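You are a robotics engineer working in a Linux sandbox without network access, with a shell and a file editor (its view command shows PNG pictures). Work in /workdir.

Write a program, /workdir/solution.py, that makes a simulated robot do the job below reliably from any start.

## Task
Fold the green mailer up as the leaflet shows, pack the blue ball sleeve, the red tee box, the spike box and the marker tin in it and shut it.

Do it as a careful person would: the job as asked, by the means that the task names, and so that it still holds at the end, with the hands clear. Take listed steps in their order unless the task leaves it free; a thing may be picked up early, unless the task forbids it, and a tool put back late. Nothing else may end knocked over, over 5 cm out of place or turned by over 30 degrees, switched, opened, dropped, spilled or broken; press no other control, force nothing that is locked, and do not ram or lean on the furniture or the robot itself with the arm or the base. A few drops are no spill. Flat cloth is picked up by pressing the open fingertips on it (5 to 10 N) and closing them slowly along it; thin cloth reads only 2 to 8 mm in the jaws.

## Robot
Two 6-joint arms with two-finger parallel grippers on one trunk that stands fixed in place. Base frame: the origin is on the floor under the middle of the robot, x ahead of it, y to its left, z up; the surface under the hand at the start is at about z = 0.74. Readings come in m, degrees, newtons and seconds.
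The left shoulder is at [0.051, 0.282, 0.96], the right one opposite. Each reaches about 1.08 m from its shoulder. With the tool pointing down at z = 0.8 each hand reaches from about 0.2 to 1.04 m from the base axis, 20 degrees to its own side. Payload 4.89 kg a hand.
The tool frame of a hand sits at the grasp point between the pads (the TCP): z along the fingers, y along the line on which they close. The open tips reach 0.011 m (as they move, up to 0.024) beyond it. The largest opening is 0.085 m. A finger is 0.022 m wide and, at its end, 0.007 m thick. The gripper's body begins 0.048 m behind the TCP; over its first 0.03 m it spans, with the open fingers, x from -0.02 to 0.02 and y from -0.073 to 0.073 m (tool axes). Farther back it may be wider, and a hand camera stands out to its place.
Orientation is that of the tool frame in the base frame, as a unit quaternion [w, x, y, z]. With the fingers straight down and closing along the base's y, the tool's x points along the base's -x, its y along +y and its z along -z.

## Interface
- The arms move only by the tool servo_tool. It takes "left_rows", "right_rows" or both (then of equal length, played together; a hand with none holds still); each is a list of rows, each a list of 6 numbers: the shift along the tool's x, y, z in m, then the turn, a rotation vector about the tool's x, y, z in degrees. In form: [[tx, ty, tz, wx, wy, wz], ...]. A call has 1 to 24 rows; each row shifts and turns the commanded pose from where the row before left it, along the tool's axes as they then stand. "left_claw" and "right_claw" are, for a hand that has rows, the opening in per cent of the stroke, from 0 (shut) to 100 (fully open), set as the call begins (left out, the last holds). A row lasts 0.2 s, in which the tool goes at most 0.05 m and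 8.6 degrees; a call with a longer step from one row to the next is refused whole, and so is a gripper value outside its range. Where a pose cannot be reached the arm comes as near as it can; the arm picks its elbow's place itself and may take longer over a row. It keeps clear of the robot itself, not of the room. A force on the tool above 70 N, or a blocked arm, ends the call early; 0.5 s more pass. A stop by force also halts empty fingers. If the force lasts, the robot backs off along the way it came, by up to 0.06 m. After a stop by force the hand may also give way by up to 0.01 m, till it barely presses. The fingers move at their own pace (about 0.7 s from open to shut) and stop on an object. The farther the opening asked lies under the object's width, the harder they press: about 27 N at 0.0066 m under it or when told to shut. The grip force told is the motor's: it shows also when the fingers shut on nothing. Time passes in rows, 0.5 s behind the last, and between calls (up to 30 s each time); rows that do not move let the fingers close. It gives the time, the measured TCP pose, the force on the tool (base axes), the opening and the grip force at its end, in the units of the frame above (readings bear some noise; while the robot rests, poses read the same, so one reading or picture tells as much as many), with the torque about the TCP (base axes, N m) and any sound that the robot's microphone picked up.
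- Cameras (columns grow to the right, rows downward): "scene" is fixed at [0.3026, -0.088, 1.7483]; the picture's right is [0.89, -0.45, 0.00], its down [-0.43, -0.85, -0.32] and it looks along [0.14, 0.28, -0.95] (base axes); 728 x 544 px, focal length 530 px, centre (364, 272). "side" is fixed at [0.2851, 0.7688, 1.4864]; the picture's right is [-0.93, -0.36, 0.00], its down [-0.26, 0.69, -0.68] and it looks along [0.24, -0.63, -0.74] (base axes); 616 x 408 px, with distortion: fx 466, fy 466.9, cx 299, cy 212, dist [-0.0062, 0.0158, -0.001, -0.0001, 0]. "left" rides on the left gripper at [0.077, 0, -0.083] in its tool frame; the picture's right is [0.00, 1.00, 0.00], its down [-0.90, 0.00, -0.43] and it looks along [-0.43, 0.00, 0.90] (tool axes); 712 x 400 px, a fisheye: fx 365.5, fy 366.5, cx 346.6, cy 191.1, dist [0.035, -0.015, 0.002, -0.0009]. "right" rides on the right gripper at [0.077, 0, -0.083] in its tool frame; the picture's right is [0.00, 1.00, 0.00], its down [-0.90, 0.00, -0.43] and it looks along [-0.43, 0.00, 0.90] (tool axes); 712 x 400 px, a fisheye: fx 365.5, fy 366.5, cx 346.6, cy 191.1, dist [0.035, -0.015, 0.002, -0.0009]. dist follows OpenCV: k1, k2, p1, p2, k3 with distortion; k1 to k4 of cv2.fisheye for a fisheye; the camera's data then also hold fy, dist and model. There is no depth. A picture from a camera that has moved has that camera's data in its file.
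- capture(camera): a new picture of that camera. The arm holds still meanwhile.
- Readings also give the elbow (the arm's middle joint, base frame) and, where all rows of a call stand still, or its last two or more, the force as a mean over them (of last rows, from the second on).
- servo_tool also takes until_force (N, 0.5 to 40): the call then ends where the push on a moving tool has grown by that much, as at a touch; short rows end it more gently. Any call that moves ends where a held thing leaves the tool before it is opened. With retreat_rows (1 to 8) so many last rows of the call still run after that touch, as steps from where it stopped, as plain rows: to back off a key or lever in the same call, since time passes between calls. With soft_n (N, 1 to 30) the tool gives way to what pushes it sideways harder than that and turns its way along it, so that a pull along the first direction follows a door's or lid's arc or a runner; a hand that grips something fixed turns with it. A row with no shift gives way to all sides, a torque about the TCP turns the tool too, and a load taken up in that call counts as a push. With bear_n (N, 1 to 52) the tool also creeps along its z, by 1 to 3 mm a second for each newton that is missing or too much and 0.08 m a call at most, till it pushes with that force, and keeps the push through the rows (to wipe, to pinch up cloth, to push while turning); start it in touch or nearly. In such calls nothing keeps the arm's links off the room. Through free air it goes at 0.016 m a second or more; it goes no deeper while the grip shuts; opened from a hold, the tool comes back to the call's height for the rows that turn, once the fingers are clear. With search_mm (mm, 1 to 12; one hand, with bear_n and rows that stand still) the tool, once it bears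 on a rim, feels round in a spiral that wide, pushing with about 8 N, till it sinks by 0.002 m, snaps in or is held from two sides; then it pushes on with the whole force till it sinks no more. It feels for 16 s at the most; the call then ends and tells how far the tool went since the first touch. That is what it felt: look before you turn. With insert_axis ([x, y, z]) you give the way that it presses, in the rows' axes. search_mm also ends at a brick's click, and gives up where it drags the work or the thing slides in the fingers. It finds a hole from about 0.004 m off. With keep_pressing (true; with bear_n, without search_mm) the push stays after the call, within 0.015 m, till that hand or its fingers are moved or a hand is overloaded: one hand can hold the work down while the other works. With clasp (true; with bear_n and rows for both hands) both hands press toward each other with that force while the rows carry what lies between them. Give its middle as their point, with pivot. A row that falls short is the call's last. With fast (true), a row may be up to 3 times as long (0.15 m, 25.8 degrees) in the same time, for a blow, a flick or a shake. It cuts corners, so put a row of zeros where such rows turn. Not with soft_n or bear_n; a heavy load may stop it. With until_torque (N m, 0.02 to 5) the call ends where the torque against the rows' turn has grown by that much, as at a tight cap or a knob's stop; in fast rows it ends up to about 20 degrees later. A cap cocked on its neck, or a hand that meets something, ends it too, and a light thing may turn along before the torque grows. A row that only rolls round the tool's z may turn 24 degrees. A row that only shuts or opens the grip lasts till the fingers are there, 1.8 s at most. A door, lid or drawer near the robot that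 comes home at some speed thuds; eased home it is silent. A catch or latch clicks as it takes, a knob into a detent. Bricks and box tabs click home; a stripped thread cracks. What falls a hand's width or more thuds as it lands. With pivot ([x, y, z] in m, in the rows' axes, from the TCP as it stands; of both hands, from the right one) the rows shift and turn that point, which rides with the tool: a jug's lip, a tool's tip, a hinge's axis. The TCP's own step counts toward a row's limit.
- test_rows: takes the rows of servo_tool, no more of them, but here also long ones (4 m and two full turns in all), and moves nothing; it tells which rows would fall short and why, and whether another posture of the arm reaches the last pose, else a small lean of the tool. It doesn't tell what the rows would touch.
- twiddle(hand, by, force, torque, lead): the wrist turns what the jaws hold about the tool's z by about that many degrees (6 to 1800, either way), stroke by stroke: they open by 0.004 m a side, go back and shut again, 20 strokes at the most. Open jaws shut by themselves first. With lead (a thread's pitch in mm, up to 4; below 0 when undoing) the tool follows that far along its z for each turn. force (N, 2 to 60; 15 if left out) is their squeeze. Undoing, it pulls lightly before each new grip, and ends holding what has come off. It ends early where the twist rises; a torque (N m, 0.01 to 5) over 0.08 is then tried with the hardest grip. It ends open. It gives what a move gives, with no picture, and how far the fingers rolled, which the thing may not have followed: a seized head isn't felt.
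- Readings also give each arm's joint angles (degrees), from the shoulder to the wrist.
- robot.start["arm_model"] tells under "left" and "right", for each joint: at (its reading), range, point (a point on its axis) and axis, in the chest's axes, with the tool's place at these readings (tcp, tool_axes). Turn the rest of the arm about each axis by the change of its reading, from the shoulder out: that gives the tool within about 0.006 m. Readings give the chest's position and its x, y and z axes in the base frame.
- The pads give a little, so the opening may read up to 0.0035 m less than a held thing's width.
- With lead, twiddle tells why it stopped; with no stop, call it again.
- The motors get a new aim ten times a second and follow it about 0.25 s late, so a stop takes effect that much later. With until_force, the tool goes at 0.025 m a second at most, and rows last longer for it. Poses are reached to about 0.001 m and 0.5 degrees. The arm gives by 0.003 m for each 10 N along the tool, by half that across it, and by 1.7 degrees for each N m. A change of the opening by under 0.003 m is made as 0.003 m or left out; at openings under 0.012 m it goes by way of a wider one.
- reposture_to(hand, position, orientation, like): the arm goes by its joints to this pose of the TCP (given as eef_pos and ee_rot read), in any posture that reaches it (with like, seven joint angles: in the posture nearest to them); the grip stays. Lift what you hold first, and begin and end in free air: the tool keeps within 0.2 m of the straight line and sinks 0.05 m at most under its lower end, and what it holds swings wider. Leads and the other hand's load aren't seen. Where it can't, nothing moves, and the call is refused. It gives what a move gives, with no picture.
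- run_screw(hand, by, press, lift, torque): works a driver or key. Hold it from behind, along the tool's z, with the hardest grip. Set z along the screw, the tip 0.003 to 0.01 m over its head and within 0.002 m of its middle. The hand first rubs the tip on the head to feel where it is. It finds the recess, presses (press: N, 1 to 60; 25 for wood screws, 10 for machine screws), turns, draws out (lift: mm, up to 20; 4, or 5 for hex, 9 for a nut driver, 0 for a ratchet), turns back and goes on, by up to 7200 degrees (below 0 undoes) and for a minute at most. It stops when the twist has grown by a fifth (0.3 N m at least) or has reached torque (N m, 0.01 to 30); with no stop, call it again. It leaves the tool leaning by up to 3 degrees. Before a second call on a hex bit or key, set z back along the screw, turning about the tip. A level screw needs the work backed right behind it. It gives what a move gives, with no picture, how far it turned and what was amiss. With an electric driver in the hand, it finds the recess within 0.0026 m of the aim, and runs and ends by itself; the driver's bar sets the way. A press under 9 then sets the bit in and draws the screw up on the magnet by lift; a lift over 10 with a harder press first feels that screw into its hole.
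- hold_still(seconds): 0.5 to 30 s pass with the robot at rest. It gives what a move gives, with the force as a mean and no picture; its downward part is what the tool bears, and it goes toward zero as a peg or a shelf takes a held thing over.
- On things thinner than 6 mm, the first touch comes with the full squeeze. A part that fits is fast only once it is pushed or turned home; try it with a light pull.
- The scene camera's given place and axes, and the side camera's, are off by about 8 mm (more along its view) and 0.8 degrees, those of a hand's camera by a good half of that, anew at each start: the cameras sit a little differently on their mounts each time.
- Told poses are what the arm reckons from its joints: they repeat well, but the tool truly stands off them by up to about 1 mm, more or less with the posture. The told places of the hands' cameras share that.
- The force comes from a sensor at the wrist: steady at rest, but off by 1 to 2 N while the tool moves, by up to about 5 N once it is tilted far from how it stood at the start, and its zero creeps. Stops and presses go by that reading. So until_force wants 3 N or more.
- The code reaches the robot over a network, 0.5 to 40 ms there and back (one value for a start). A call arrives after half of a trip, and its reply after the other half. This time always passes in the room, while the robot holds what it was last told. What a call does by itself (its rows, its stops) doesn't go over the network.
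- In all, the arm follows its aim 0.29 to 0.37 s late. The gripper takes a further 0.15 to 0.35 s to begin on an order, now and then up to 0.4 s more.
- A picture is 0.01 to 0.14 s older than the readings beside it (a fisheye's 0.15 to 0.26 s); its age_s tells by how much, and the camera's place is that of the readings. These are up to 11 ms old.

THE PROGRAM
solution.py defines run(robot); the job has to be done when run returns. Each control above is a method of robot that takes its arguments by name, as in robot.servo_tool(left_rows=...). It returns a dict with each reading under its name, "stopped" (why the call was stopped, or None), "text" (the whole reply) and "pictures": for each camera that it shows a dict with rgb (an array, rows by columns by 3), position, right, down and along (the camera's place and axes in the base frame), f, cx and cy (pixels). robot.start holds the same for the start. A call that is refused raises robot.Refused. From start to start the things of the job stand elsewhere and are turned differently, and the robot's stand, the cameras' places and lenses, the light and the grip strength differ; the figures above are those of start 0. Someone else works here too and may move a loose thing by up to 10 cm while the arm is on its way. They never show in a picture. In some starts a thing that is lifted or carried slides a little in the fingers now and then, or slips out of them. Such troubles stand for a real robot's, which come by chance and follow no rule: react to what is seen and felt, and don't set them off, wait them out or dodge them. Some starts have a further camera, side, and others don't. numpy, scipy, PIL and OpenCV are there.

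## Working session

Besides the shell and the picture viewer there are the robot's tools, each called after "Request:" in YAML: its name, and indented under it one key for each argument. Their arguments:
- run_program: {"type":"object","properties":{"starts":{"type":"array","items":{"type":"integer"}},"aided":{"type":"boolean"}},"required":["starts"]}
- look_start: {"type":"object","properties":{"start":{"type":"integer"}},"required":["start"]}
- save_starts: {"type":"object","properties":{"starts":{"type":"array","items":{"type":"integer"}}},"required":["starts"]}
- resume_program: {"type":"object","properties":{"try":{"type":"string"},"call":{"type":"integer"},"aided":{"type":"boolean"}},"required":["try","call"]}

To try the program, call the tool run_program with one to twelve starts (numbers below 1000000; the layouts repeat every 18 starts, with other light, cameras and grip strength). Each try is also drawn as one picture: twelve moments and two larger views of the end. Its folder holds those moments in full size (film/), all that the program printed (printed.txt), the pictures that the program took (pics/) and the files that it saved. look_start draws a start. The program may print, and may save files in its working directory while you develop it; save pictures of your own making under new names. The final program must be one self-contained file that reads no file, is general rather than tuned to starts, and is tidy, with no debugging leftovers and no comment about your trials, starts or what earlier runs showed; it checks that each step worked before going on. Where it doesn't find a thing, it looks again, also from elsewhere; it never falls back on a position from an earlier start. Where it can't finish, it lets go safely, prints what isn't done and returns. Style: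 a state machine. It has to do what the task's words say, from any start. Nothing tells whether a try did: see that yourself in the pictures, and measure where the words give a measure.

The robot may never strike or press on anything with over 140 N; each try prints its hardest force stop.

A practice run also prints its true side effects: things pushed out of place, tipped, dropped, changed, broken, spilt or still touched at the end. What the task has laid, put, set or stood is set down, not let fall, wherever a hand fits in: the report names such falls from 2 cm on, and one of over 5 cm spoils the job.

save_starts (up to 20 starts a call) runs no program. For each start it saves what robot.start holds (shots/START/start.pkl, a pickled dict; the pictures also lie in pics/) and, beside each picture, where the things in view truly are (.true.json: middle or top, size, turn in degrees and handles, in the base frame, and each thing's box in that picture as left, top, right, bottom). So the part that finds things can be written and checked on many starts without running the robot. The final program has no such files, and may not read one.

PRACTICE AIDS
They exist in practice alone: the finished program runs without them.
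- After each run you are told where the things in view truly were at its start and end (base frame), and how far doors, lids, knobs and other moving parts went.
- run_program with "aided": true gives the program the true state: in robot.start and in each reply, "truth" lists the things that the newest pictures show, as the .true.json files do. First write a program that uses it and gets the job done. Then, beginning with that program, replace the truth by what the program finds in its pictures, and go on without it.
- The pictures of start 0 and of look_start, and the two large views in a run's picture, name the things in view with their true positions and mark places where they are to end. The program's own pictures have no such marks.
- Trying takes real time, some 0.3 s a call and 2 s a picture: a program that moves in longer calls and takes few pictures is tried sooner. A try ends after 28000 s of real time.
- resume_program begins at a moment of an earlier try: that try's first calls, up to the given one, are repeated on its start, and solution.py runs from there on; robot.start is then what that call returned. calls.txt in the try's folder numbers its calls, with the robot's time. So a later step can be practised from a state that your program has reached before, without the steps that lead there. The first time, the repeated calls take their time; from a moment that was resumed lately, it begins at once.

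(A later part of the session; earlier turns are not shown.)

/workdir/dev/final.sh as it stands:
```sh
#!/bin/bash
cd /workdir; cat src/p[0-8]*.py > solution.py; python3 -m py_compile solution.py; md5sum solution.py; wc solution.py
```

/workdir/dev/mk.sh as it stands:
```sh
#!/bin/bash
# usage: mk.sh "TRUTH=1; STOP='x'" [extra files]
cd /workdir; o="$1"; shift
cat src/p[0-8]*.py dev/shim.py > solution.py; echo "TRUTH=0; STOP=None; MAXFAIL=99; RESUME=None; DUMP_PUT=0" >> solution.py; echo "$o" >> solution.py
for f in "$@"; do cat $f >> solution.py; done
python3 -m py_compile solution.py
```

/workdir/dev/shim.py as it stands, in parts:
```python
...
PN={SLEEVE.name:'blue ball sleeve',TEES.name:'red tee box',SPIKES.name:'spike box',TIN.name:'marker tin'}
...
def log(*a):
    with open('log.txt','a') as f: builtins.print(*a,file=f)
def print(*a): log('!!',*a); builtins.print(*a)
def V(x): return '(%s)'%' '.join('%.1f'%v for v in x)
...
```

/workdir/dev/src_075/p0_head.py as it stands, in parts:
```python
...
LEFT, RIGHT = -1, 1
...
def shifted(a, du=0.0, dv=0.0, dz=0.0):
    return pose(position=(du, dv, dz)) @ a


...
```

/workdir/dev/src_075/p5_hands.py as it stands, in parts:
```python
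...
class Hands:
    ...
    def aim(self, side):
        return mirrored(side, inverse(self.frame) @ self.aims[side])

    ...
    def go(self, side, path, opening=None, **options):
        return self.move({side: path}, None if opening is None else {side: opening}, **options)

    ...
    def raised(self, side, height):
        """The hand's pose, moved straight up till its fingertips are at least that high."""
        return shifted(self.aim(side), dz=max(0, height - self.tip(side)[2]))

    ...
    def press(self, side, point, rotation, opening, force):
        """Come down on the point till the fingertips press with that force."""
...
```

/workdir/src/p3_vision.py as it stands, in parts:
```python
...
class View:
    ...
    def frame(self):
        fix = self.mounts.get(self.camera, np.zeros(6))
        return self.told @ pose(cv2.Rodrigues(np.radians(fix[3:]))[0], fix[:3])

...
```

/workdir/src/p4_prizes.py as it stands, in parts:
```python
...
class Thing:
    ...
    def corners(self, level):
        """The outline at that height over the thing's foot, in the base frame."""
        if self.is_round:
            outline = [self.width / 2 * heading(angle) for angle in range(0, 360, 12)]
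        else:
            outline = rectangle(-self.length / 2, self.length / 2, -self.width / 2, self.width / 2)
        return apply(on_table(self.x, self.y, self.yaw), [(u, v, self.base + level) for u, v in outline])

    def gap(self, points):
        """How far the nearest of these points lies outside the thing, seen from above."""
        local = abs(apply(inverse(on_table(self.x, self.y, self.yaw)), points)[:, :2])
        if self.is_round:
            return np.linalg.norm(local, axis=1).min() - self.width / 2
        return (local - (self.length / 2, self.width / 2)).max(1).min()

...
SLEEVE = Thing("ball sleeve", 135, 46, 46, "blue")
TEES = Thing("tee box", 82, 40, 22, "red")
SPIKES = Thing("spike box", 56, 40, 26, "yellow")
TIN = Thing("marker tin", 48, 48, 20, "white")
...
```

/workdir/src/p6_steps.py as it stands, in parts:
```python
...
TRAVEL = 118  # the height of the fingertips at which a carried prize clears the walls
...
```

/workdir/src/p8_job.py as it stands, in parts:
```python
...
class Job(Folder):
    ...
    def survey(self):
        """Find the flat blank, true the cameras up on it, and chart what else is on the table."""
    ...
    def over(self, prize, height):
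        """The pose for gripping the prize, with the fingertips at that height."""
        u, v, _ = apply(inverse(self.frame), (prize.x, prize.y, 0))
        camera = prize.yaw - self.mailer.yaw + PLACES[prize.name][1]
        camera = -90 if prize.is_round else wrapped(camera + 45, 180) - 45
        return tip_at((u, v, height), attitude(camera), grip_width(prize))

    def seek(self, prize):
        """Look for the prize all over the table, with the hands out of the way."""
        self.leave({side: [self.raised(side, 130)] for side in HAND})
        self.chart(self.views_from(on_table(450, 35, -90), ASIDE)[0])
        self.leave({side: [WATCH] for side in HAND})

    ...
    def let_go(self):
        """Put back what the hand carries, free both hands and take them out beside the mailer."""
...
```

Request:
run_program:
  starts: [211]
  aided: true

```text
start 211: the program ran to its end; ended at 687 s after 452 calls; force stops 0; side effects: none; picture: runs/077_start211/film.png
truly, at the start (base frame, m): green mailer middle [0.419, 0.223, 0.741], turned -110.0 degrees; blue ball sleeve middle [0.458, -0.159, 0.772], turned -93.0 degrees; green mailer inside top [0.423, 0.222, 0.743], turned -110.0 degrees; red tee box middle [0.38, -0.155, 0.76], turned -93.0 degrees; spike box middle [0.306, -0.106, 0.762], turned -93.0 degrees; marker tin middle [0.3, -0.197, 0.759], turned -93.0 degrees; green mailer left lid wing middle [0.625, 0.271, 0.741], turned to 0.0 degrees (shut 90.0, open 0.0); green mailer left back ear middle [0.544, 0.309, 0.741], turned to 0.0 degrees (shut 90.0, open 0.0); mailer leaflet middle [0.846, 0.133, 0.873], turned -87.0 degrees; green mailer lid middle [0.587, 0.163, 0.741], turned to -0.0 degrees (shut 90.0,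 open 0.0); green mailer tuck flap middle [0.667, 0.135, 0.741], turned to -0.0 degrees (shut 90.0, open 0.0); prize goods board middle [0.38, -0.155, 0.744], turned -93.0 degrees; green mailer back wall middle [0.504, 0.193, 0.741], turned to -0.0 degrees (shut 90.0, open 0.0); green mailer left wall top middle [0.476, 0.385, 0.741], turned to 0.0 degrees (shut 90.0, open 0.0); green mailer left outer wall middle [0.464, 0.35, 0.741], turned to -0.0 degrees (shut 90.0, open 0.0); green mailer left inner wall middle [0.488, 0.419, 0.741], turned to 0.0 degrees (shut 90.0, open 0.0)
truly, at the end (base frame, m): green mailer middle [0.46, 0.243, 0.741], turned -104.0 degrees; blue ball sleeve middle [0.491, 0.235, 0.766], turned -104.0 degrees; green mailer inside top [0.464, 0.242, 0.743], turned -104.0 degrees; red tee box middle [0.448, 0.282, 0.78], turned -104.0 degrees; spike box middle [0.453, 0.29, 0.756], turned -103.0 degrees; marker tin middle [0.437, 0.221, 0.753], turned -93.0 degrees; green mailer left wall top middle [0.483, 0.337, 0.808], turned to 90.6 degrees (shut 90.0, open 0.0); green mailer lid middle [0.539, 0.223, 0.858], turned to -24.7 degrees (shut 90.0, open 0.0); green mailer front wall middle [0.404, 0.256, 0.775], turned to 88.9 degrees (shut 90.0, open 0.0); green mailer left inner wall middle [0.482, 0.334, 0.775], turned to 88.8 degrees (shut 90.0, open 0.0); green mailer left front ear middle [0.452, 0.345, 0.774], turned to 89.5 degrees (shut 90.0, open 0.0); green mailer left outer wall middle [0.484, 0.341, 0.775], turned to 89.6 degrees (shut 90.0, open 0.0); green mailer tuck flap middle [0.548, 0.221, 0.934], turned to 52.7 degrees (shut 90.0, open 0.0); green mailer left lid wing middle [0.566, 0.334, 0.858], turned to 0.0 degrees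 (shut 90.0, open 0.0); green mailer left back ear middle [0.514, 0.33, 0.774], turned to 89.5 degrees (shut 90.0, open 0.0); green mailer back wall middle [0.515, 0.229, 0.775], turned to 89.1 degrees (shut 90.0, open 0.0)
truly, parts that move: green mailer left lid wing turns from 90 (shut) to 0 (open) degrees: 0 at the start, 0 to 0.1 on the way, 0 at the end; green mailer left back ear turns from 90 (shut) to 0 (open) degrees: 0 at the start, -14.6 to 152.5 on the way, 89.5 at the end; green mailer lid turns from 90 (shut) to 0 (open) degrees: -0 at the start, -48.4 to 11.1 on the way, -24.7 at the end; green mailer tuck flap turns from 90 (shut) to 0 (open) degrees: -0 at the start, -38.3 to 94.3 on the way, 52.7 at the end; green mailer back wall turns from 90 (shut) to 0 (open) degrees: -0 at the start, -0 to 149.3 on the way, 89.1 at the end; green mailer left wall top turns from 90 (shut) to 0 (open) degrees: 0 at the start, -0.5 to 94.4 on the way, 90.6 at the end; green mailer left outer wall turns from 90 (shut) to 0 (open) degrees: -0 at the start, -0.6 to 89.8 on the way, 89.6 at the end; green mailer left inner wall turns from 90 (shut) to 0 (open) degrees: 0 at the start, 0 to 103.3 on the way, 88.8 at the end
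tee box: the grip slipped
```

```bash
cd /workdir; f=runs/077_start211/log.txt; grep -n "ROOM\|DRAG\|!!\|PICKED\|TRUE\|PUT\|drag_clear\| press \|===== .*\(box\|tin\|sleeve\)" $f | cut -c1-330 | tail -42
```

```text
72:#95 t152 press R(195.4 0.6 5.3) F(4.1 1.2 21.1) w85.4 | 0 1 2 y-0 t0
91:#121 t190 press R(194.7 0.6 9.1) F(0.8 0.9 0.9) w85.0 | 0 1 1 y0 t0
92:#122 t192 press R(194.9 0.7 5.1) F(4.5 -1.0 19.8) w85.4 | 0 1 2 y0 t0
93:#123 t193 press R(194.8 0.7 5.0) F(4.8 -1.9 22.6) w85.4 | 0 1 2 y0 t0
111:#147 t243 press L(195.8 0.3 8.5) F(0.8 0.4 1.1) w85.0 | 1 1 1 y0 t0
112:#148 t245 press L(195.6 0.7 4.3) F(-2.5 -4.2 21.6) w85.4 | 1 1 2 y0 t0
113:#149 t246 press L(195.6 0.7 4.3) F(-2.8 -4.5 23.2) w85.4 | 1 1 2 y0 t0
138:#182 t315 press L(40.6 -1.1 9.1) F(0.6 0.3 0.5) w0.0 | 0 1 1 y0 t0
139:#183 t316 press L(40.1 -0.6 4.5) F(-0.6 -2.6 18.0) w0.0 | 0 1 1 y0 t0
140:#184 t317 press L(40.1 -0.4 4.5) F(-1.2 -3.3 20.8) w0.0 | 0 1 1 y0 t0
187:#239 t399 press R(95.7 -0.1 70.9) F(0.2 -0.7 9.6) w0.0 Rri=85 Rin=94 | 1 0 1 y0 t0 (l22) heard: click, click
188:#240 t401 press R(95.5 0.0 69.5) F(4.8 -3.5 29.2) w0.0 Rri=94 Rin=86 | 1 0 1 y0 t0 (l21)
242:#304 t496 press L(97.1 -0.1 69.9) F(0.3 0.1 4.7) w0.0 Lri=88 Lin=91 | 0 1 2 y-1 t0 (r4)
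243:#305 t497 press L(96.9 -0.1 69.2) F(-1.1 -6.0 30.6) w0.0 Lri=93 Lin=88 | 0 1 1 y-1 t0 (r3)
260:===== ball sleeve #327 t532
263:   ROOM ball sleeve 457 -160 267.9 [('box', 460, 243, 0.0), ('marker tin', 302, -197, 9), ('spike box', 306, -106, 9), ('tee box', 380, -155, 9)]
268:   PICKED ball sleeve (390.7 97.6 0.0) 10 9
269:   TRUE ball sleeve (390.0 96.3 113.0) yaw 10 tilt 0
276:   PUT ball sleeve (-1.4 -2.5 26.0) yaw 0 tilt 0
277:===== push the sleeve back #347 t559
288:===== spike box #359 t572
291:   ROOM spike box 304 -105 20.2 [('box', 460, 242, 0.0), ('marker tin', 299, -195, 9), ('tee box', 379, -154, 9)]
296:   PICKED spike box (374.3 -69.2 0.0) 12 9
297:   TRUE spike box (373.9 -67.3 124.0) yaw 11 tilt 0
304:   PUT spike box (-12.7 -16.4 16.0) yaw 0 tilt 0
305:===== push the spike box aside #379 t600
313:===== marker tin #387 t608
316:   ROOM marker tin 298 -196 39.8 [('box', 461, 243, 0.0), ('tee box', 379, -154, 9)]
321:   PICKED marker tin (465.0 -52.0 0.0) -76 9
322:   TRUE marker tin (465.5 -49.9 123.0) yaw 11 tilt 0
329:   PUT marker tin (26.4 -16.8 13.0) yaw 11 tilt 0
330:===== tee box #407 t637
333:   ROOM tee box 379 -155 283.6 [('box', 461, 243, 0.0)]
338:   PICKED tee box (405.5 17.0 0.0) 10 9
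339:   TRUE tee box (405.0 14.8 122.0) yaw 10 tilt 0
341:!! tee box: the grip slipped
342:===== RECOVER tee box
351:===== tee box #428 t659
355:   ROOM tee box 369 -114 249.0 [('box', 460, 243, 0.0)]
360:   PICKED tee box (368.5 -1.1 0.0) 6 9
361:   TRUE tee box (367.5 -1.4 121.0) yaw 6 tilt 0
368:   PUT tee box (-36.0 -20.1 40.0) yaw 0 tilt 0
```

```bash
cd /workdir; cat > dev/x2.py <<'E'

def shove(job,prize,target):
    job.seek(prize); p=job.places[prize.name]; t=job.places[target.name]
    d=np.array([t.x-p.x,t.y-p.y]); d/=np.linalg.norm(d); far=0
    while far<120:
        q=replace(p,x=p.x+far*d[0],y=p.y+far*d[1])
        if min(q.gap(t.corners(0)),t.gap(q.corners(0)))<3: break
        far+=1
    top=p.base+p.height; start=job.over(p,top)
    job.go(RIGHT,[job.over(p,TRAVEL)],0)
    job.press(RIGHT,(*start[:2,3],top),start[:3,:3],0,7)
    job.go(RIGHT,[shifted(job.aim(RIGHT),*(far*d)@job.frame[:2,:2])],step=6)
    job.go(RIGHT,[job.raised(RIGHT,TRAVEL)])
    log('   SHOVED',p.name,'aim %.0f %.0f'%(q.x,q.y),[(k,V(np.array(job.robot.truth[k]['centre'])*1000),job.robot.truth[k]['yaw']) for k in [*PN.values(),'prize goods board'] if k in job.robot.truth])
def HOOK(job):
    job.survey(); job.made.add(SLEEVE.name)
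    for mover,target,pick in ((SPIKES,TIN,SPIKES),(TIN,TEES,TIN),(TIN,SPIKES,SPIKES)):
        try:
            shove(job,mover,target)
            if pick is TIN: job.made.add(SPIKES.name)
            job.pick(pick); job.made.discard(SPIKES.name)
        except Failed as e: print('FAILED',e)
        job.let_go()
    raise Quit
E
dev/mk.sh "MAXFAIL=4" dev/x2.py
```

```text
(no output)
```

Request:
run_program:
  starts: [211,200]
  aided: true

```text
start 211: the program crashed; ended at 116 s after 97 calls; force stops 0; side effects: none; picture: runs/078_start211/film.png
truly, at the start (base frame, m): green mailer middle [0.419, 0.223, 0.741], turned -110.0 degrees; blue ball sleeve middle [0.458, -0.159, 0.772], turned -93.0 degrees; green mailer inside top [0.423, 0.222, 0.743], turned -110.0 degrees; red tee box middle [0.38, -0.155, 0.76], turned -93.0 degrees; spike box middle [0.306, -0.106, 0.762], turned -93.0 degrees; marker tin middle [0.3, -0.197, 0.759], turned -93.0 degrees; green mailer left lid wing middle [0.625, 0.271, 0.741], turned to 0.0 degrees (shut 90.0, open 0.0); green mailer left back ear middle [0.544, 0.309, 0.741], turned to 0.0 degrees (shut 90.0, open 0.0); mailer leaflet middle [0.846, 0.133, 0.873], turned -87.0 degrees; green mailer lid middle [0.587, 0.163, 0.741], turned to -0.0 degrees (shut 90.0, open 0.0); green mailer tuck flap middle [0.667, 0.135, 0.741], turned to -0.0 degrees (shut 90.0, open 0.0); prize goods board middle [0.38, -0.155, 0.744], turned -93.0 degrees; green mailer back wall middle [0.504, 0.193, 0.741], turned to -0.0 degrees (shut 90.0, open 0.0); green mailer left wall top middle [0.476, 0.385, 0.741], turned to 0.0 degrees (shut 90.0, open 0.0); green mailer left outer wall middle [0.464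, 0.35, 0.741], turned to -0.0 degrees (shut 90.0, open 0.0); green mailer left inner wall middle [0.488, 0.419, 0.741], turned to 0.0 degrees (shut 90.0, open 0.0)
truly, at the end (base frame, m): green mailer middle [0.419, 0.223, 0.741], turned -110.0 degrees; blue ball sleeve middle [0.458, -0.159, 0.772], turned -93.0 degrees; green mailer inside top [0.423, 0.222, 0.743], turned -110.0 degrees; red tee box middle [0.364, -0.18, 0.76], turned -94.0 degrees; spike box middle [0.317, -0.122, 0.762], turned -94.0 degrees; marker tin middle [0.315, -0.192, 0.759], turned -93.0 degrees; green mailer right inner wall middle [0.35, 0.027, 0.741], turned to 0.0 degrees (shut 90.0, open 0.0); green mailer left inner wall middle [0.488, 0.419, 0.741], turned to 0.0 degrees (shut 90.0, open 0.0); green mailer right wall top middle [0.362, 0.062, 0.741], turned to 0.0 degrees (shut 90.0, open 0.0); green mailer left wall top middle [0.476, 0.385, 0.741], turned to 0.0 degrees (shut 90.0, open 0.0); green mailer right outer wall middle [0.374, 0.096, 0.741], turned to -0.0 degrees (shut 90.0, open 0.0); green mailer left outer wall middle [0.464, 0.35, 0.741], turned to -0.0 degrees (shut 90.0, open 0.0); green mailer right front ear middle [0.295, 0.137, 0.741], turned to -0.0 degrees (shut 90.0, open 0.0); green mailer left front ear middle [0.376, 0.368, 0.741], turned to -0.0 degrees (shut 90.0, open 0.0); green mailer right back ear middle [0.462, 0.078, 0.741], turned to 0.0 degrees (shut 90.0, open 0.0); green mailer left back ear middle [0.544, 0.309, 0.741], turned to 0.0 degrees (shut 90.0, open 0.0)
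truly, parts that move: green mailer left lid wing turns from 90 (shut) to 0 (open) degrees: 0 at the start, 0 to 0 on the way, 0 at the end; green mailer left back ear turns from 90 (shut) to 0 (open) degrees: 0 at the start, 0 to 0 on the way, 0 at the end; green mailer lid turns from 90 (shut) to 0 (open) degrees: -0 at the start, -0 to -0 on the way, -0 at the end; green mailer tuck flap turns from 90 (shut) to 0 (open) degrees: -0 at the start, -0 to -0 on the way, -0 at the end; green mailer back wall turns from 90 (shut) to 0 (open) degrees: -0 at the start, -0 to -0 on the way, -0 at the end; green mailer left wall top turns from 90 (shut) to 0 (open) degrees: 0 at the start, 0 to 0 on the way, 0 at the end; green mailer left outer wall turns from 90 (shut) to 0 (open) degrees: -0 at the start, -0 to -0 on the way, -0 at the end; green mailer left inner wall turns from 90 (shut) to 0 (open) degrees: 0 at the start, 0 to 0 on the way, 0 at the end
FAILED the fingers land on the marker tin
Traceback (most recent call last):
  File "solution.py", line 1916, in run
    if 'HOOK' in globals(): HOOK(job)
                            ~~~~^^^^^
  File "solution.py", line 1941, in HOOK
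    shove(job,mover,target)
    ~~~~~^^^^^^^^^^^^^^^^^^
  File "solution.py", line 1925, in shove
    job.seek(prize); p=job.places[prize.name]; t=job.places[target.name]
                                                 ~~~~~~~~~~^^^^^^^^^^^^^
KeyError: 'spike box'

start 200: the program crashed; ended at 124 s after 107 calls; force stops 0; side effects: none; picture: runs/078_start200/film.png
truly, at the start (base frame, m): green mailer middle [0.414, 0.205, 0.741], turned -100.0 degrees; blue ball sleeve middle [0.503, -0.124, 0.772], turned -77.0 degrees; green mailer inside top [0.418, 0.205, 0.743], turned -100.0 degrees; red tee box middle [0.427, -0.142, 0.76], turned -77.0 degrees; spike box middle [0.342, -0.116, 0.762], turned -77.0 degrees; marker tin middle [0.363, -0.204, 0.759], turned -77.0 degrees; prize goods board middle [0.427, -0.142, 0.744], turned -77.0 degrees; mailer leaflet middle [0.836, 0.23, 0.873], turned -76.0 degrees; green mailer left lid wing middle [0.61, 0.287, 0.741], turned to 0.0 degrees (shut 90.0, open 0.0); green mailer lid middle [0.59, 0.174, 0.741], turned to -0.0 degrees (shut 90.0, open 0.0); green mailer tuck flap middle [0.673, 0.159, 0.741], turned to -0.0 degrees (shut 90.0, open 0.0); green mailer left back ear middle [0.523, 0.311, 0.741], turned to 0.0 degrees (shut 90.0, open 0.0); green mailer back wall middle [0.503, 0.19, 0.741], turned to -0.0 degrees (shut 90.0, open 0.0); green mailer right lid wing middle [0.57, 0.062, 0.741], turned to 0.0 degrees (shut 90.0, open 0.0); green mailer left outer wall middle [0.438, 0.338, 0.741], turned to -0.0 degrees (shut 90.0, open 0.0); green mailer right back ear middle [0.48, 0.069, 0.741], turned to 0.0 degrees (shut 90.0, open 0.0)
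truly, at the end (base frame, m): green mailer middle [0.414, 0.205, 0.741], turned -100.0 degrees; blue ball sleeve middle [0.503, -0.124, 0.772], turned -77.0 degrees; green mailer inside top [0.418, 0.205, 0.743], turned -100.0 degrees; red tee box middle [0.427, -0.142, 0.76], turned -77.0 degrees; spike box middle [0.354, -0.124, 0.762], turned -76.0 degrees; marker tin middle [0.379, -0.181, 0.759], turned -77.0 degrees; green mailer left inner wall middle [0.451, 0.41, 0.741], turned to 0.0 degrees (shut 90.0, open 0.0); green mailer right inner wall middle [0.378, 0.001, 0.741], turned to 0.0 degrees (shut 90.0, open 0.0); green mailer right wall top middle [0.384, 0.037, 0.741], turned to 0.0 degrees (shut 90.0, open 0.0); green mailer left wall top middle [0.444, 0.374, 0.741], turned to 0.0 degrees (shut 90.0, open 0.0); green mailer right outer wall middle [0.391, 0.073, 0.741], turned to -0.0 degrees (shut 90.0, open 0.0); green mailer left outer wall middle [0.438, 0.338, 0.741], turned to -0.0 degrees (shut 90.0, open 0.0); green mailer left front ear middle [0.348, 0.342, 0.741], turned to -0.0 degrees (shut 90.0, open 0.0); green mailer right front ear middle [0.306, 0.1, 0.741], turned to -0.0 degrees (shut 90.0, open 0.0); green mailer right back ear middle [0.48, 0.069, 0.741], turned to 0.0 degrees (shut 90.0, open 0.0); green mailer left back ear middle [0.523, 0.311, 0.741], turned to 0.0 degrees (shut 90.0, open 0.0)
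truly, parts that move: green mailer left lid wing turns from 90 (shut) to 0 (open) degrees: 0 at the start, 0 to 0 on the way, 0 at the end; green mailer lid turns from 90 (shut) to 0 (open) degrees: -0 at the start, -0 to -0 on the way, -0 at the end; green mailer tuck flap turns from 90 (shut) to 0 (open) degrees: -0 at the start, -0 to -0 on the way, -0 at the end; green mailer left back ear turns from 90 (shut) to 0 (open) degrees: 0 at the start, 0 to 0 on the way, 0 at the end; green mailer back wall turns from 90 (shut) to 0 (open) degrees: -0 at the start, -0 to -0 on the way, -0 at the end; green mailer right lid wing turns from 90 (shut) to 0 (open) degrees: 0 at the start, 0 to 0 on the way, 0 at the end; green mailer left outer wall turns from 90 (shut) to 0 (open) degrees: -0 at the start, -0 to -0 on the way, -0 at the end; green mailer right back ear turns from 90 (shut) to 0 (open) degrees: 0 at the start, 0 to 0 on the way, 0 at the end
FAILED the fingers land on the marker tin
Traceback (most recent call last):
  File "solution.py", line 1916, in run
    if 'HOOK' in globals(): HOOK(job)
                            ~~~~^^^^^
  File "solution.py", line 1941, in HOOK
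    shove(job,mover,target)
    ~~~~~^^^^^^^^^^^^^^^^^^
  File "solution.py", line 1925, in shove
    job.seek(prize); p=job.places[prize.name]; t=job.places[target.name]
                                                 ~~~~~~~~~~^^^^^^^^^^^^^
KeyError: 'spike box'
```

```bash
cd /workdir; for s in 211 200; do f=runs/078_start$s/log.txt; grep -n "ROOM\|DRAG\|!!\|SHOVED\|TRUE\|drag_clear\|shove\|Error" $f | cut -c1-330 | tail -30; done
```

```text
13:#25 t30 shove R(345.9 2.4 113.9) F(0.1 0.1 0.1) w0.0 | 0 1 1 y-1 t0
16:#28 t34 shove R(378.8 12.2 35.3) F(-2.6 -1.1 5.5) w0.0 | 0 1 1 y-1 t0
17:#29 t35 shove R(380.5 11.8 115.6) F(0.1 0.6 -0.3) w0.0 | 0 1 1 y-1 t0
18:   SHOVED spike box aim 303 -139 [('blue ball sleeve', '(458.0 -159.0 772.0)', -93.0), ('red tee box', '(380.0 -155.0 760.0)', -93.0), ('spike box', '(304.0 -140.0 762.0)', -93.0), ('marker tin', '(301.0 -197.0 759.0)', -93.0), ('prize goods board', '(380.0 -155.0 744.0)', -93.0)]
22:   ROOM spike box 303 -140 -14.9 [('box', 418, 223, 0.0), ('marker tin', 299, -195, 9), ('tee box', 379, -154, 9)]
23:   DRAG from [('blue ball sleeve', '(458.0 -159.0 772.0)'), ('red tee box', '(380.0 -155.0 760.0)'), ('spike box', '(304.0 -140.0 762.0)'), ('marker tin', '(301.0 -197.0 759.0)'), ('prize goods board', '(380.0 -155.0 744.0)')]
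26:#41 t46 drag_clear R(355.9 16.9 35.2) F(3.2 -1.1 6.1) w0.0 | 0 1 1 y-1 t0
27:#42 t47 drag_clear R(355.0 16.7 115.2) F(-0.2 0.3 -0.1) w0.0 | 0 1 1 y-1 t0
28:   DRAG aim 316 -117 [('blue ball sleeve', '(458.0 -159.0 772.0)', -93.0), ('red tee box', '(380.0 -155.0 760.0)', -93.0), ('spike box', '(317.0 -121.0 762.0)', -93.0), ('marker tin', '(301.0 -196.0 759.0)', -93.0), ('prize goods board', '(380.0 -155.0 744.0)', -93.0)]
30:   ROOM spike box 316 -121 3.5 [('box', 418, 223, 0.0), ('marker tin', 300, -194, 9), ('tee box', 379, -155, 9)]
36:   TRUE spike box (359.3 19.6 123.0) yaw 15 tilt 0
52:#68 t85 shove R(431.7 27.2 115.1) F(0.2 0.3 0.2) w0.0 | 0 1 1 y-1 t0
55:#71 t89 shove R(423.5 39.5 29.0) F(2.1 -3.6 10.4) w0.0 | 0 1 1 y-1 t0
56:#72 t90 shove R(423.7 39.6 114.9) F(0.1 0.1 0.0) w0.0 | 0 1 1 y-1 t0
57:   SHOVED marker tin aim 316 -189 [('blue ball sleeve', '(458.0 -159.0 772.0)', -93.0), ('red tee box', '(364.0 -180.0 760.0)', -94.0), ('spike box', '(317.0 -122.0 762.0)', -94.0), ('marker tin', '(315.0 -192.0 759.0)', -93.0), ('prize goods board', '(380.0 -155.0 744.0)', -93.0)]
61:   ROOM marker tin 312 -193 8.2 [('box', 418, 223, 0.0), ('tee box', 363, -180, 9)]
64:!! FAILED the fingers land on the marker tin
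82:    shove(job,mover,target)
84:  File "solution.py", line 1925, in shove
87:KeyError: 'spike box'
13:#25 t29 shove R(327.6 -16.0 113.7) F(-0.5 0.4 1.1) w0.0 | 1 -0 1 y0 t0
16:#28 t33 shove R(358.0 -1.6 34.6) F(-2.4 -0.7 5.4) w0.0 | 1 -0 1 y0 t0
17:#29 t34 shove R(359.4 -1.3 114.6) F(0.3 0.7 -0.2) w0.0 | 1 -0 1 y0 t0
18:   SHOVED spike box aim 350 -148 [('blue ball sleeve', '(503.0 -124.0 772.0)', -77.0), ('red tee box', '(427.0 -142.0 760.0)', -77.0), ('spike box', '(350.0 -149.0 762.0)', -77.0), ('marker tin', '(363.0 -205.0 759.0)', -77.0), ('prize goods board', '(427.0 -142.0 744.0)', -77.0)]
22:   ROOM spike box 351 -148 -12.5 [('box', 415, 206, 0.0), ('marker tin', 364, -204, 9), ('tee box', 428, -141, 9)]
23:   DRAG from [('blue ball sleeve', '(503.0 -124.0 772.0)'), ('red tee box', '(427.0 -142.0 760.0)'), ('spike box', '(350.0 -149.0 762.0)'), ('marker tin', '(363.0 -205.0 759.0)'), ('prize goods board', '(427.0 -142.0 744.0)')]
26:#41 t45 drag_clear R(334.3 -0.1 34.4) F(4.1 0.9 10.2) w0.0 | 1 -0 1 y0 t0
27:#42 t46 drag_clear R(333.5 -0.8 115.2) F(-0.3 0.5 0.2) w0.0 | 1 -0 1 y0 t0
28:   DRAG aim 356 -122 [('blue ball sleeve', '(503.0 -124.0 772.0)', -77.0), ('red tee box', '(427.0 -142.0 760.0)', -77.0), ('spike box', '(355.0 -124.0 762.0)', -77.0), ('marker tin', '(363.0 -204.0 759.0)', -77.0), ('prize goods board', '(427.0 -142.0 744.0)', -77.0)]
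30:   ROOM spike box 357 -123 8.1 [('box', 415, 206, 0.0), ('marker tin', 364, -202, 9), ('tee box', 429, -141, 9)]
36:   TRUE spike box (335.4 -3.1 124.0) yaw 23 tilt 0
52:#68 t83 shove R(408.7 19.9 116.7) F(-0.0 1.2 0.3) w0.0 | 1 -0 1 y0 t0
56:#72 t88 shove R(380.9 40.4 28.6) F(2.7 -1.4 6.6) w0.0 | 1 -0 1 y0 t0
57:#73 t89 shove R(380.5 40.3 114.9) F(0.1 0.3 -0.5) w0.0 | 1 -0 1 y0 t0
58:   SHOVED marker tin aim 388 -177 [('blue ball sleeve', '(503.0 -124.0 772.0)', -77.0), ('red tee box', '(427.0 -142.0 760.0)', -77.0), ('spike box', '(354.0 -124.0 762.0)', -76.0), ('marker tin', '(388.0 -180.0 759.0)', -77.0), ('prize goods board', '(427.0 -142.0 744.0)', -77.0)]
62:   ROOM marker tin 390 -180 -0.9 [('box', 415, 206, 0.0), ('tee box', 428, -141, 9)]
63:   DRAG from [('blue ball sleeve', '(503.0 -124.0 772.0)'), ('red tee box', '(427.0 -142.0 760.0)'), ('spike box', '(354.0 -124.0 762.0)'), ('marker tin', '(388.0 -180.0 759.0)'), ('prize goods board', '(427.0 -142.0 744.0)')]
67:#86 t101 drag_clear R(385.0 34.8 28.6) F(-0.3 3.2 7.8) w0.0 | 1 -0 1 y0 t0
68:#87 t102 drag_clear R(385.8 32.6 115.2) F(-0.0 0.7 0.0) w0.0 | 1 -0 1 y0 t0
69:   DRAG aim 380 -180 [('blue ball sleeve', '(503.0 -124.0 772.0)', -77.0), ('red tee box', '(427.0 -142.0 760.0)', -77.0), ('spike box', '(354.0 -124.0 762.0)', -76.0), ('marker tin', '(379.0 -181.0 759.0)', -77.0), ('prize goods board', '(427.0 -142.0 744.0)', -77.0)]
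71:   ROOM marker tin 380 -181 9.1 [('box', 415, 206, 0.0), ('tee box', 428, -141, 9)]
74:!! FAILED the fingers land on the marker tin
92:    shove(job,mover,target)
94:  File "solution.py", line 1925, in shove
97:KeyError: 'spike box'
```

```bash
cd /workdir; dev/final.sh; md5sum solution.py; awk 'length>120' solution.py | wc -l; python3 -m pyflakes solution.py 2>&1 | head; grep -n -i "shim\|truth\|pickle\|open(" solution.py | head; cp -r src dev/src_079; cp solution.py dev/final_079.py
```

```text
6f6cb6d4aacebd9d23121ba3039648a2  solution.py
 1802 10629 88945 solution.py
6f6cb6d4aacebd9d23121ba3039648a2  solution.py
0
python3.13: No module named pyflakes
```

Request:
run_program:
  starts: [223,233,229,232,216,226,225,217,219,221,228,230]

```text
start 223: the program ran to its end; ended at 828 s after 516 calls; force stops 1, the hardest at 70 N; side effects: none; picture: runs/079_start223/film.png
truly, at the start (base frame, m): green mailer middle [0.51, 0.203, 0.741], turned -98.0 degrees; blue ball sleeve middle [0.462, -0.123, 0.772], turned 3.0 degrees; green mailer inside top [0.514, 0.202, 0.743], turned -98.0 degrees; red tee box middle [0.466, -0.2, 0.76], turned 3.0 degrees; spike box middle [0.424, -0.279, 0.762], turned 3.0 degrees; marker tin middle [0.515, -0.275, 0.759], turned 3.0 degrees; green mailer back wall middle [0.599, 0.19, 0.741], turned to -0.0 degrees (shut 90.0, open 0.0); green mailer lid middle [0.686, 0.177, 0.741], turned to -0.0 degrees (shut 90.0, open 0.0); green mailer right back ear middle [0.58, 0.069, 0.741], turned to 0.0 degrees (shut 90.0, open 0.0); green mailer left back ear middle [0.616, 0.311, 0.741], turned to 0.0 degrees (shut 90.0, open 0.0); green mailer right outer wall middle [0.49, 0.07, 0.741],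 turned to -0.0 degrees (shut 90.0, open 0.0); green mailer left outer wall middle [0.53, 0.336, 0.741], turned to -0.0 degrees (shut 90.0, open 0.0); green mailer right lid wing middle [0.67, 0.064, 0.741], turned to 0.0 degrees (shut 90.0, open 0.0); green mailer left lid wing middle [0.703, 0.29, 0.741], turned to 0.0 degrees (shut 90.0, open 0.0); green mailer front wall middle [0.421, 0.216, 0.741], turned to 0.0 degrees (shut 90.0, open 0.0); green mailer right wall top middle [0.485, 0.033, 0.741], turned to 0.0 degrees (shut 90.0, open 0.0)
truly, at the end (base frame, m): green mailer middle [0.53, 0.23, 0.741], turned -108.0 degrees; blue ball sleeve middle [0.56, 0.223, 0.766], turned 72.0 degrees; green mailer inside top [0.534, 0.229, 0.743], turned -108.0 degrees; red tee box middle [0.521, 0.269, 0.78], turned 73.0 degrees; spike box middle [0.523, 0.279, 0.756], turned -107.0 degrees; marker tin middle [0.505, 0.211, 0.753], turned 2.0 degrees; green mailer left wall top middle [0.56, 0.323, 0.808], turned to 92.4 degrees (shut 90.0, open 0.0); green mailer right wall top middle [0.5, 0.137, 0.809], turned to 86.8 degrees (shut 90.0, open 0.0); green mailer left outer wall middle [0.561, 0.326, 0.775], turned to 89.6 degrees (shut 90.0, open 0.0); green mailer right outer wall middle [0.499, 0.134, 0.775], turned to 89.6 degrees (shut 90.0, open 0.0); green mailer right front ear middle [0.47, 0.147, 0.774], turned to 89.5 degrees (shut 90.0, open 0.0); green mailer left lid wing middle [0.558, 0.314, 0.781], turned to 92.6 degrees (shut 90.0, open 0.0); green mailer left front ear middle [0.529, 0.333, 0.774], turned to 89.5 degrees (shut 90.0, open 0.0); green mailer right lid wing middle [0.504, 0.146, 0.781], turned to 94.4 degrees (shut 90.0, open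 0.0); green mailer right inner wall middle [0.501, 0.141, 0.776], turned to 92.6 degrees (shut 90.0, open 0.0); green mailer left inner wall middle [0.558, 0.319, 0.775], turned to 87.0 degrees (shut 90.0, open 0.0)
truly, parts that move: green mailer back wall turns from 90 (shut) to 0 (open) degrees: -0 at the start, -0 to 148.2 on the way, 91 at the end; green mailer lid turns from 90 (shut) to 0 (open) degrees: -0 at the start, -47.7 to 91.4 on the way, 91.4 at the end; green mailer right back ear turns from 90 (shut) to 0 (open) degrees: 0 at the start, -27.8 to 152.3 on the way, 89.5 at the end; green mailer left back ear turns from 90 (shut) to 0 (open) degrees: 0 at the start, -12.5 to 151.1 on the way, 89.5 at the end; green mailer right outer wall turns from 90 (shut) to 0 (open) degrees: -0 at the start, -0.2 to 90.4 on the way, 89.6 at the end; green mailer left outer wall turns from 90 (shut) to 0 (open) degrees: -0 at the start, -0.3 to 90 on the way, 89.6 at the end; green mailer right lid wing turns from 90 (shut) to 0 (open) degrees: 0 at the start, 0 to 158.9 on the way, 94.4 at the end; green mailer left lid wing turns from 90 (shut) to 0 (open) degrees: 0 at the start, 0 to 156.2 on the way, 92.6 at the end
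latch the right wall: stopped in row 1 (left hand): the force on the tool passed its limit at 70 N (the readings are from after the stop); the commanded pose is now the measured one
The mailer is folded, packed and shut.

start 233: the program ran to its end; ended at 777 s after 482 calls; force stops 0; side effects: none; picture: runs/079_start233/film.png
truly, at the start (base frame, m): green mailer middle [0.514, 0.324, 0.741], turned -105.0 degrees; blue ball sleeve middle [0.526, -0.095, 0.772], turned -111.0 degrees; green mailer inside top [0.518, 0.323, 0.743], turned -105.0 degrees; red tee box middle [0.453, -0.067, 0.76], turned -111.0 degrees; spike box middle [0.398, 0.003, 0.762], turned -111.0 degrees; marker tin middle [0.365, -0.082, 0.759], turned -111.0 degrees; green mailer left outer wall middle [0.548, 0.454, 0.741], turned to -0.0 degrees (shut 90.0, open 0.0); green mailer left wall top middle [0.558, 0.49, 0.741], turned to 0.0 degrees (shut 90.0, open 0.0); green mailer left back ear middle [0.631, 0.42, 0.741], turned to 0.0 degrees (shut 90.0, open 0.0); green mailer left inner wall middle [0.567, 0.525, 0.741], turned to 0.0 degrees (shut 90.0, open 0.0); prize goods board middle [0.453, -0.067, 0.744], turned -111.0 degrees; green mailer left front ear middle [0.46, 0.465, 0.741], turned to -0.0 degrees (shut 90.0, open 0.0); green mailer back wall middle [0.601, 0.301, 0.741], turned to -0.0 degrees (shut 90.0, open 0.0); green mailer left lid wing middle [0.716, 0.389, 0.741], turned to 0.0 degrees (shut 90.0, open 0.0); green mailer front wall middle [0.427, 0.347, 0.741], turned to 0.0 degrees (shut 90.0, open 0.0); green mailer lid middle [0.687, 0.278, 0.741], turned to -0.0 degrees (shut 90.0, open 0.0)
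truly, at the end (base frame, m): green mailer middle [0.518, 0.322, 0.741], turned -92.0 degrees; blue ball sleeve middle [0.55, 0.32, 0.766], turned -92.0 degrees; green mailer inside top [0.522, 0.322, 0.743], turned -92.0 degrees; red tee box middle [0.478, 0.358, 0.765], turned -92.0 degrees; spike box middle [0.509, 0.367, 0.756], turned -92.0 degrees; marker tin middle [0.498, 0.295, 0.753], turned -112.0 degrees; green mailer right wall top middle [0.515, 0.224, 0.809], turned to 85.1 degrees (shut 90.0, open 0.0); green mailer left wall top middle [0.522, 0.42, 0.808], turned to 92.1 degrees (shut 90.0, open 0.0); green mailer right outer wall middle [0.515, 0.221, 0.775], turned to 89.6 degrees (shut 90.0, open 0.0); green mailer left outer wall middle [0.522, 0.423, 0.775], turned to 89.6 degrees (shut 90.0, open 0.0); green mailer right lid wing middle [0.517, 0.234, 0.782], turned to 94.2 degrees (shut 90.0, open 0.0); green mailer right front ear middle [0.483, 0.226, 0.774], turned to 89.5 degrees (shut 90.0, open 0.0); green mailer right inner wall middle [0.515, 0.228, 0.776], turned to 94.2 degrees (shut 90.0, open 0.0); green mailer left lid wing middle [0.523, 0.41, 0.782], turned to 93.3 degrees (shut 90.0, open 0.0); green mailer left front ear middle [0.49, 0.421, 0.774], turned to 89.5 degrees (shut 90.0, open 0.0); green mailer left inner wall middle [0.521, 0.416, 0.775], turned to 87.3 degrees (shut 90.0, open 0.0)
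truly, parts that move: green mailer left outer wall turns from 90 (shut) to 0 (open) degrees: -0 at the start, -0.5 to 90 on the way, 89.6 at the end; green mailer left wall top turns from 90 (shut) to 0 (open) degrees: 0 at the start, -0.5 to 94.6 on the way, 92.1 at the end; green mailer left back ear turns from 90 (shut) to 0 (open) degrees: 0 at the start, -12.6 to 152.2 on the way, 89.5 at the end; green mailer left inner wall turns from 90 (shut) to 0 (open) degrees: 0 at the start, 0 to 111 on the way, 87.3 at the end; green mailer left front ear turns from 90 (shut) to 0 (open) degrees: -0 at the start, -27.8 to 155.6 on the way, 89.5 at the end; green mailer back wall turns from 90 (shut) to 0 (open) degrees: -0 at the start, -0 to 148.1 on the way, 90.5 at the end; green mailer left lid wing turns from 90 (shut) to 0 (open) degrees: 0 at the start, 0 to 156.9 on the way, 93.3 at the end; green mailer front wall turns from 90 (shut) to 0 (open) degrees: 0 at the start, 0 to 148.3 on the way, 88.8 at the end
The mailer is folded, packed and shut.

start 229: the program ran to its end; ended at 774 s after 482 calls; force stops 0; side effects: none; picture: runs/079_start229/film.png
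truly, at the start (base frame, m): green mailer middle [0.419, 0.223, 0.741], turned -110.0 degrees; blue ball sleeve middle [0.458, -0.159, 0.772], turned -93.0 degrees; green mailer inside top [0.423, 0.222, 0.743], turned -110.0 degrees; red tee box middle [0.38, -0.155, 0.76], turned -93.0 degrees; spike box middle [0.306, -0.106, 0.762], turned -93.0 degrees; marker tin middle [0.301, -0.197, 0.759], turned -93.0 degrees; green mailer left lid wing middle [0.625, 0.271, 0.741], turned to 0.0 degrees (shut 90.0, open 0.0); green mailer left back ear middle [0.543, 0.309, 0.741], turned to 0.0 degrees (shut 90.0, open 0.0); green mailer left inner wall middle [0.488, 0.419, 0.741], turned to 0.0 degrees (shut 90.0, open 0.0); green mailer left wall top middle [0.476, 0.385, 0.741], turned to 0.0 degrees (shut 90.0, open 0.0); green mailer left outer wall middle [0.464, 0.35, 0.741], turned to -0.0 degrees (shut 90.0, open 0.0); green mailer lid middle [0.587, 0.164, 0.741], turned to -0.0 degrees (shut 90.0, open 0.0); mailer leaflet middle [0.846, 0.133, 0.873], turned -87.0 degrees; green mailer back wall middle [0.504, 0.193, 0.741], turned to -0.0 degrees (shut 90.0, open 0.0); green mailer tuck flap middle [0.667, 0.135, 0.741], turned to -0.0 degrees (shut 90.0, open 0.0); prize goods board middle [0.38, -0.155, 0.744], turned -93.0 degrees
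truly, at the end (base frame, m): green mailer middle [0.464, 0.241, 0.741], turned -104.0 degrees; blue ball sleeve middle [0.494, 0.234, 0.766], turned -104.0 degrees; green mailer inside top [0.468, 0.24, 0.743], turned -104.0 degrees; red tee box middle [0.453, 0.28, 0.78], turned -105.0 degrees; spike box middle [0.457, 0.29, 0.756], turned -104.0 degrees; marker tin middle [0.437, 0.222, 0.753], turned -93.0 degrees; green mailer right wall top middle [0.44, 0.147, 0.809], turned to 90.3 degrees (shut 90.0, open 0.0); green mailer left wall top middle [0.488, 0.336, 0.808], turned to 92.4 degrees (shut 90.0, open 0.0); green mailer right outer wall middle [0.439, 0.144, 0.775], turned to 89.6 degrees (shut 90.0, open 0.0); green mailer left outer wall middle [0.489, 0.339, 0.775], turned to 89.6 degrees (shut 90.0, open 0.0); green mailer right front ear middle [0.409, 0.155, 0.774], turned to 89.5 degrees (shut 90.0, open 0.0); green mailer right lid wing middle [0.444, 0.156, 0.781], turned to 93.2 degrees (shut 90.0, open 0.0); green mailer left lid wing middle [0.487, 0.327, 0.781], turned to 92.3 degrees (shut 90.0, open 0.0); green mailer right inner wall middle [0.441, 0.15, 0.776], turned to 89.1 degrees (shut 90.0, open 0.0); green mailer left front ear middle [0.458, 0.344, 0.774], turned to 89.5 degrees (shut 90.0, open 0.0); green mailer left inner wall middle [0.487, 0.332, 0.775], turned to 87.0 degrees (shut 90.0, open 0.0)
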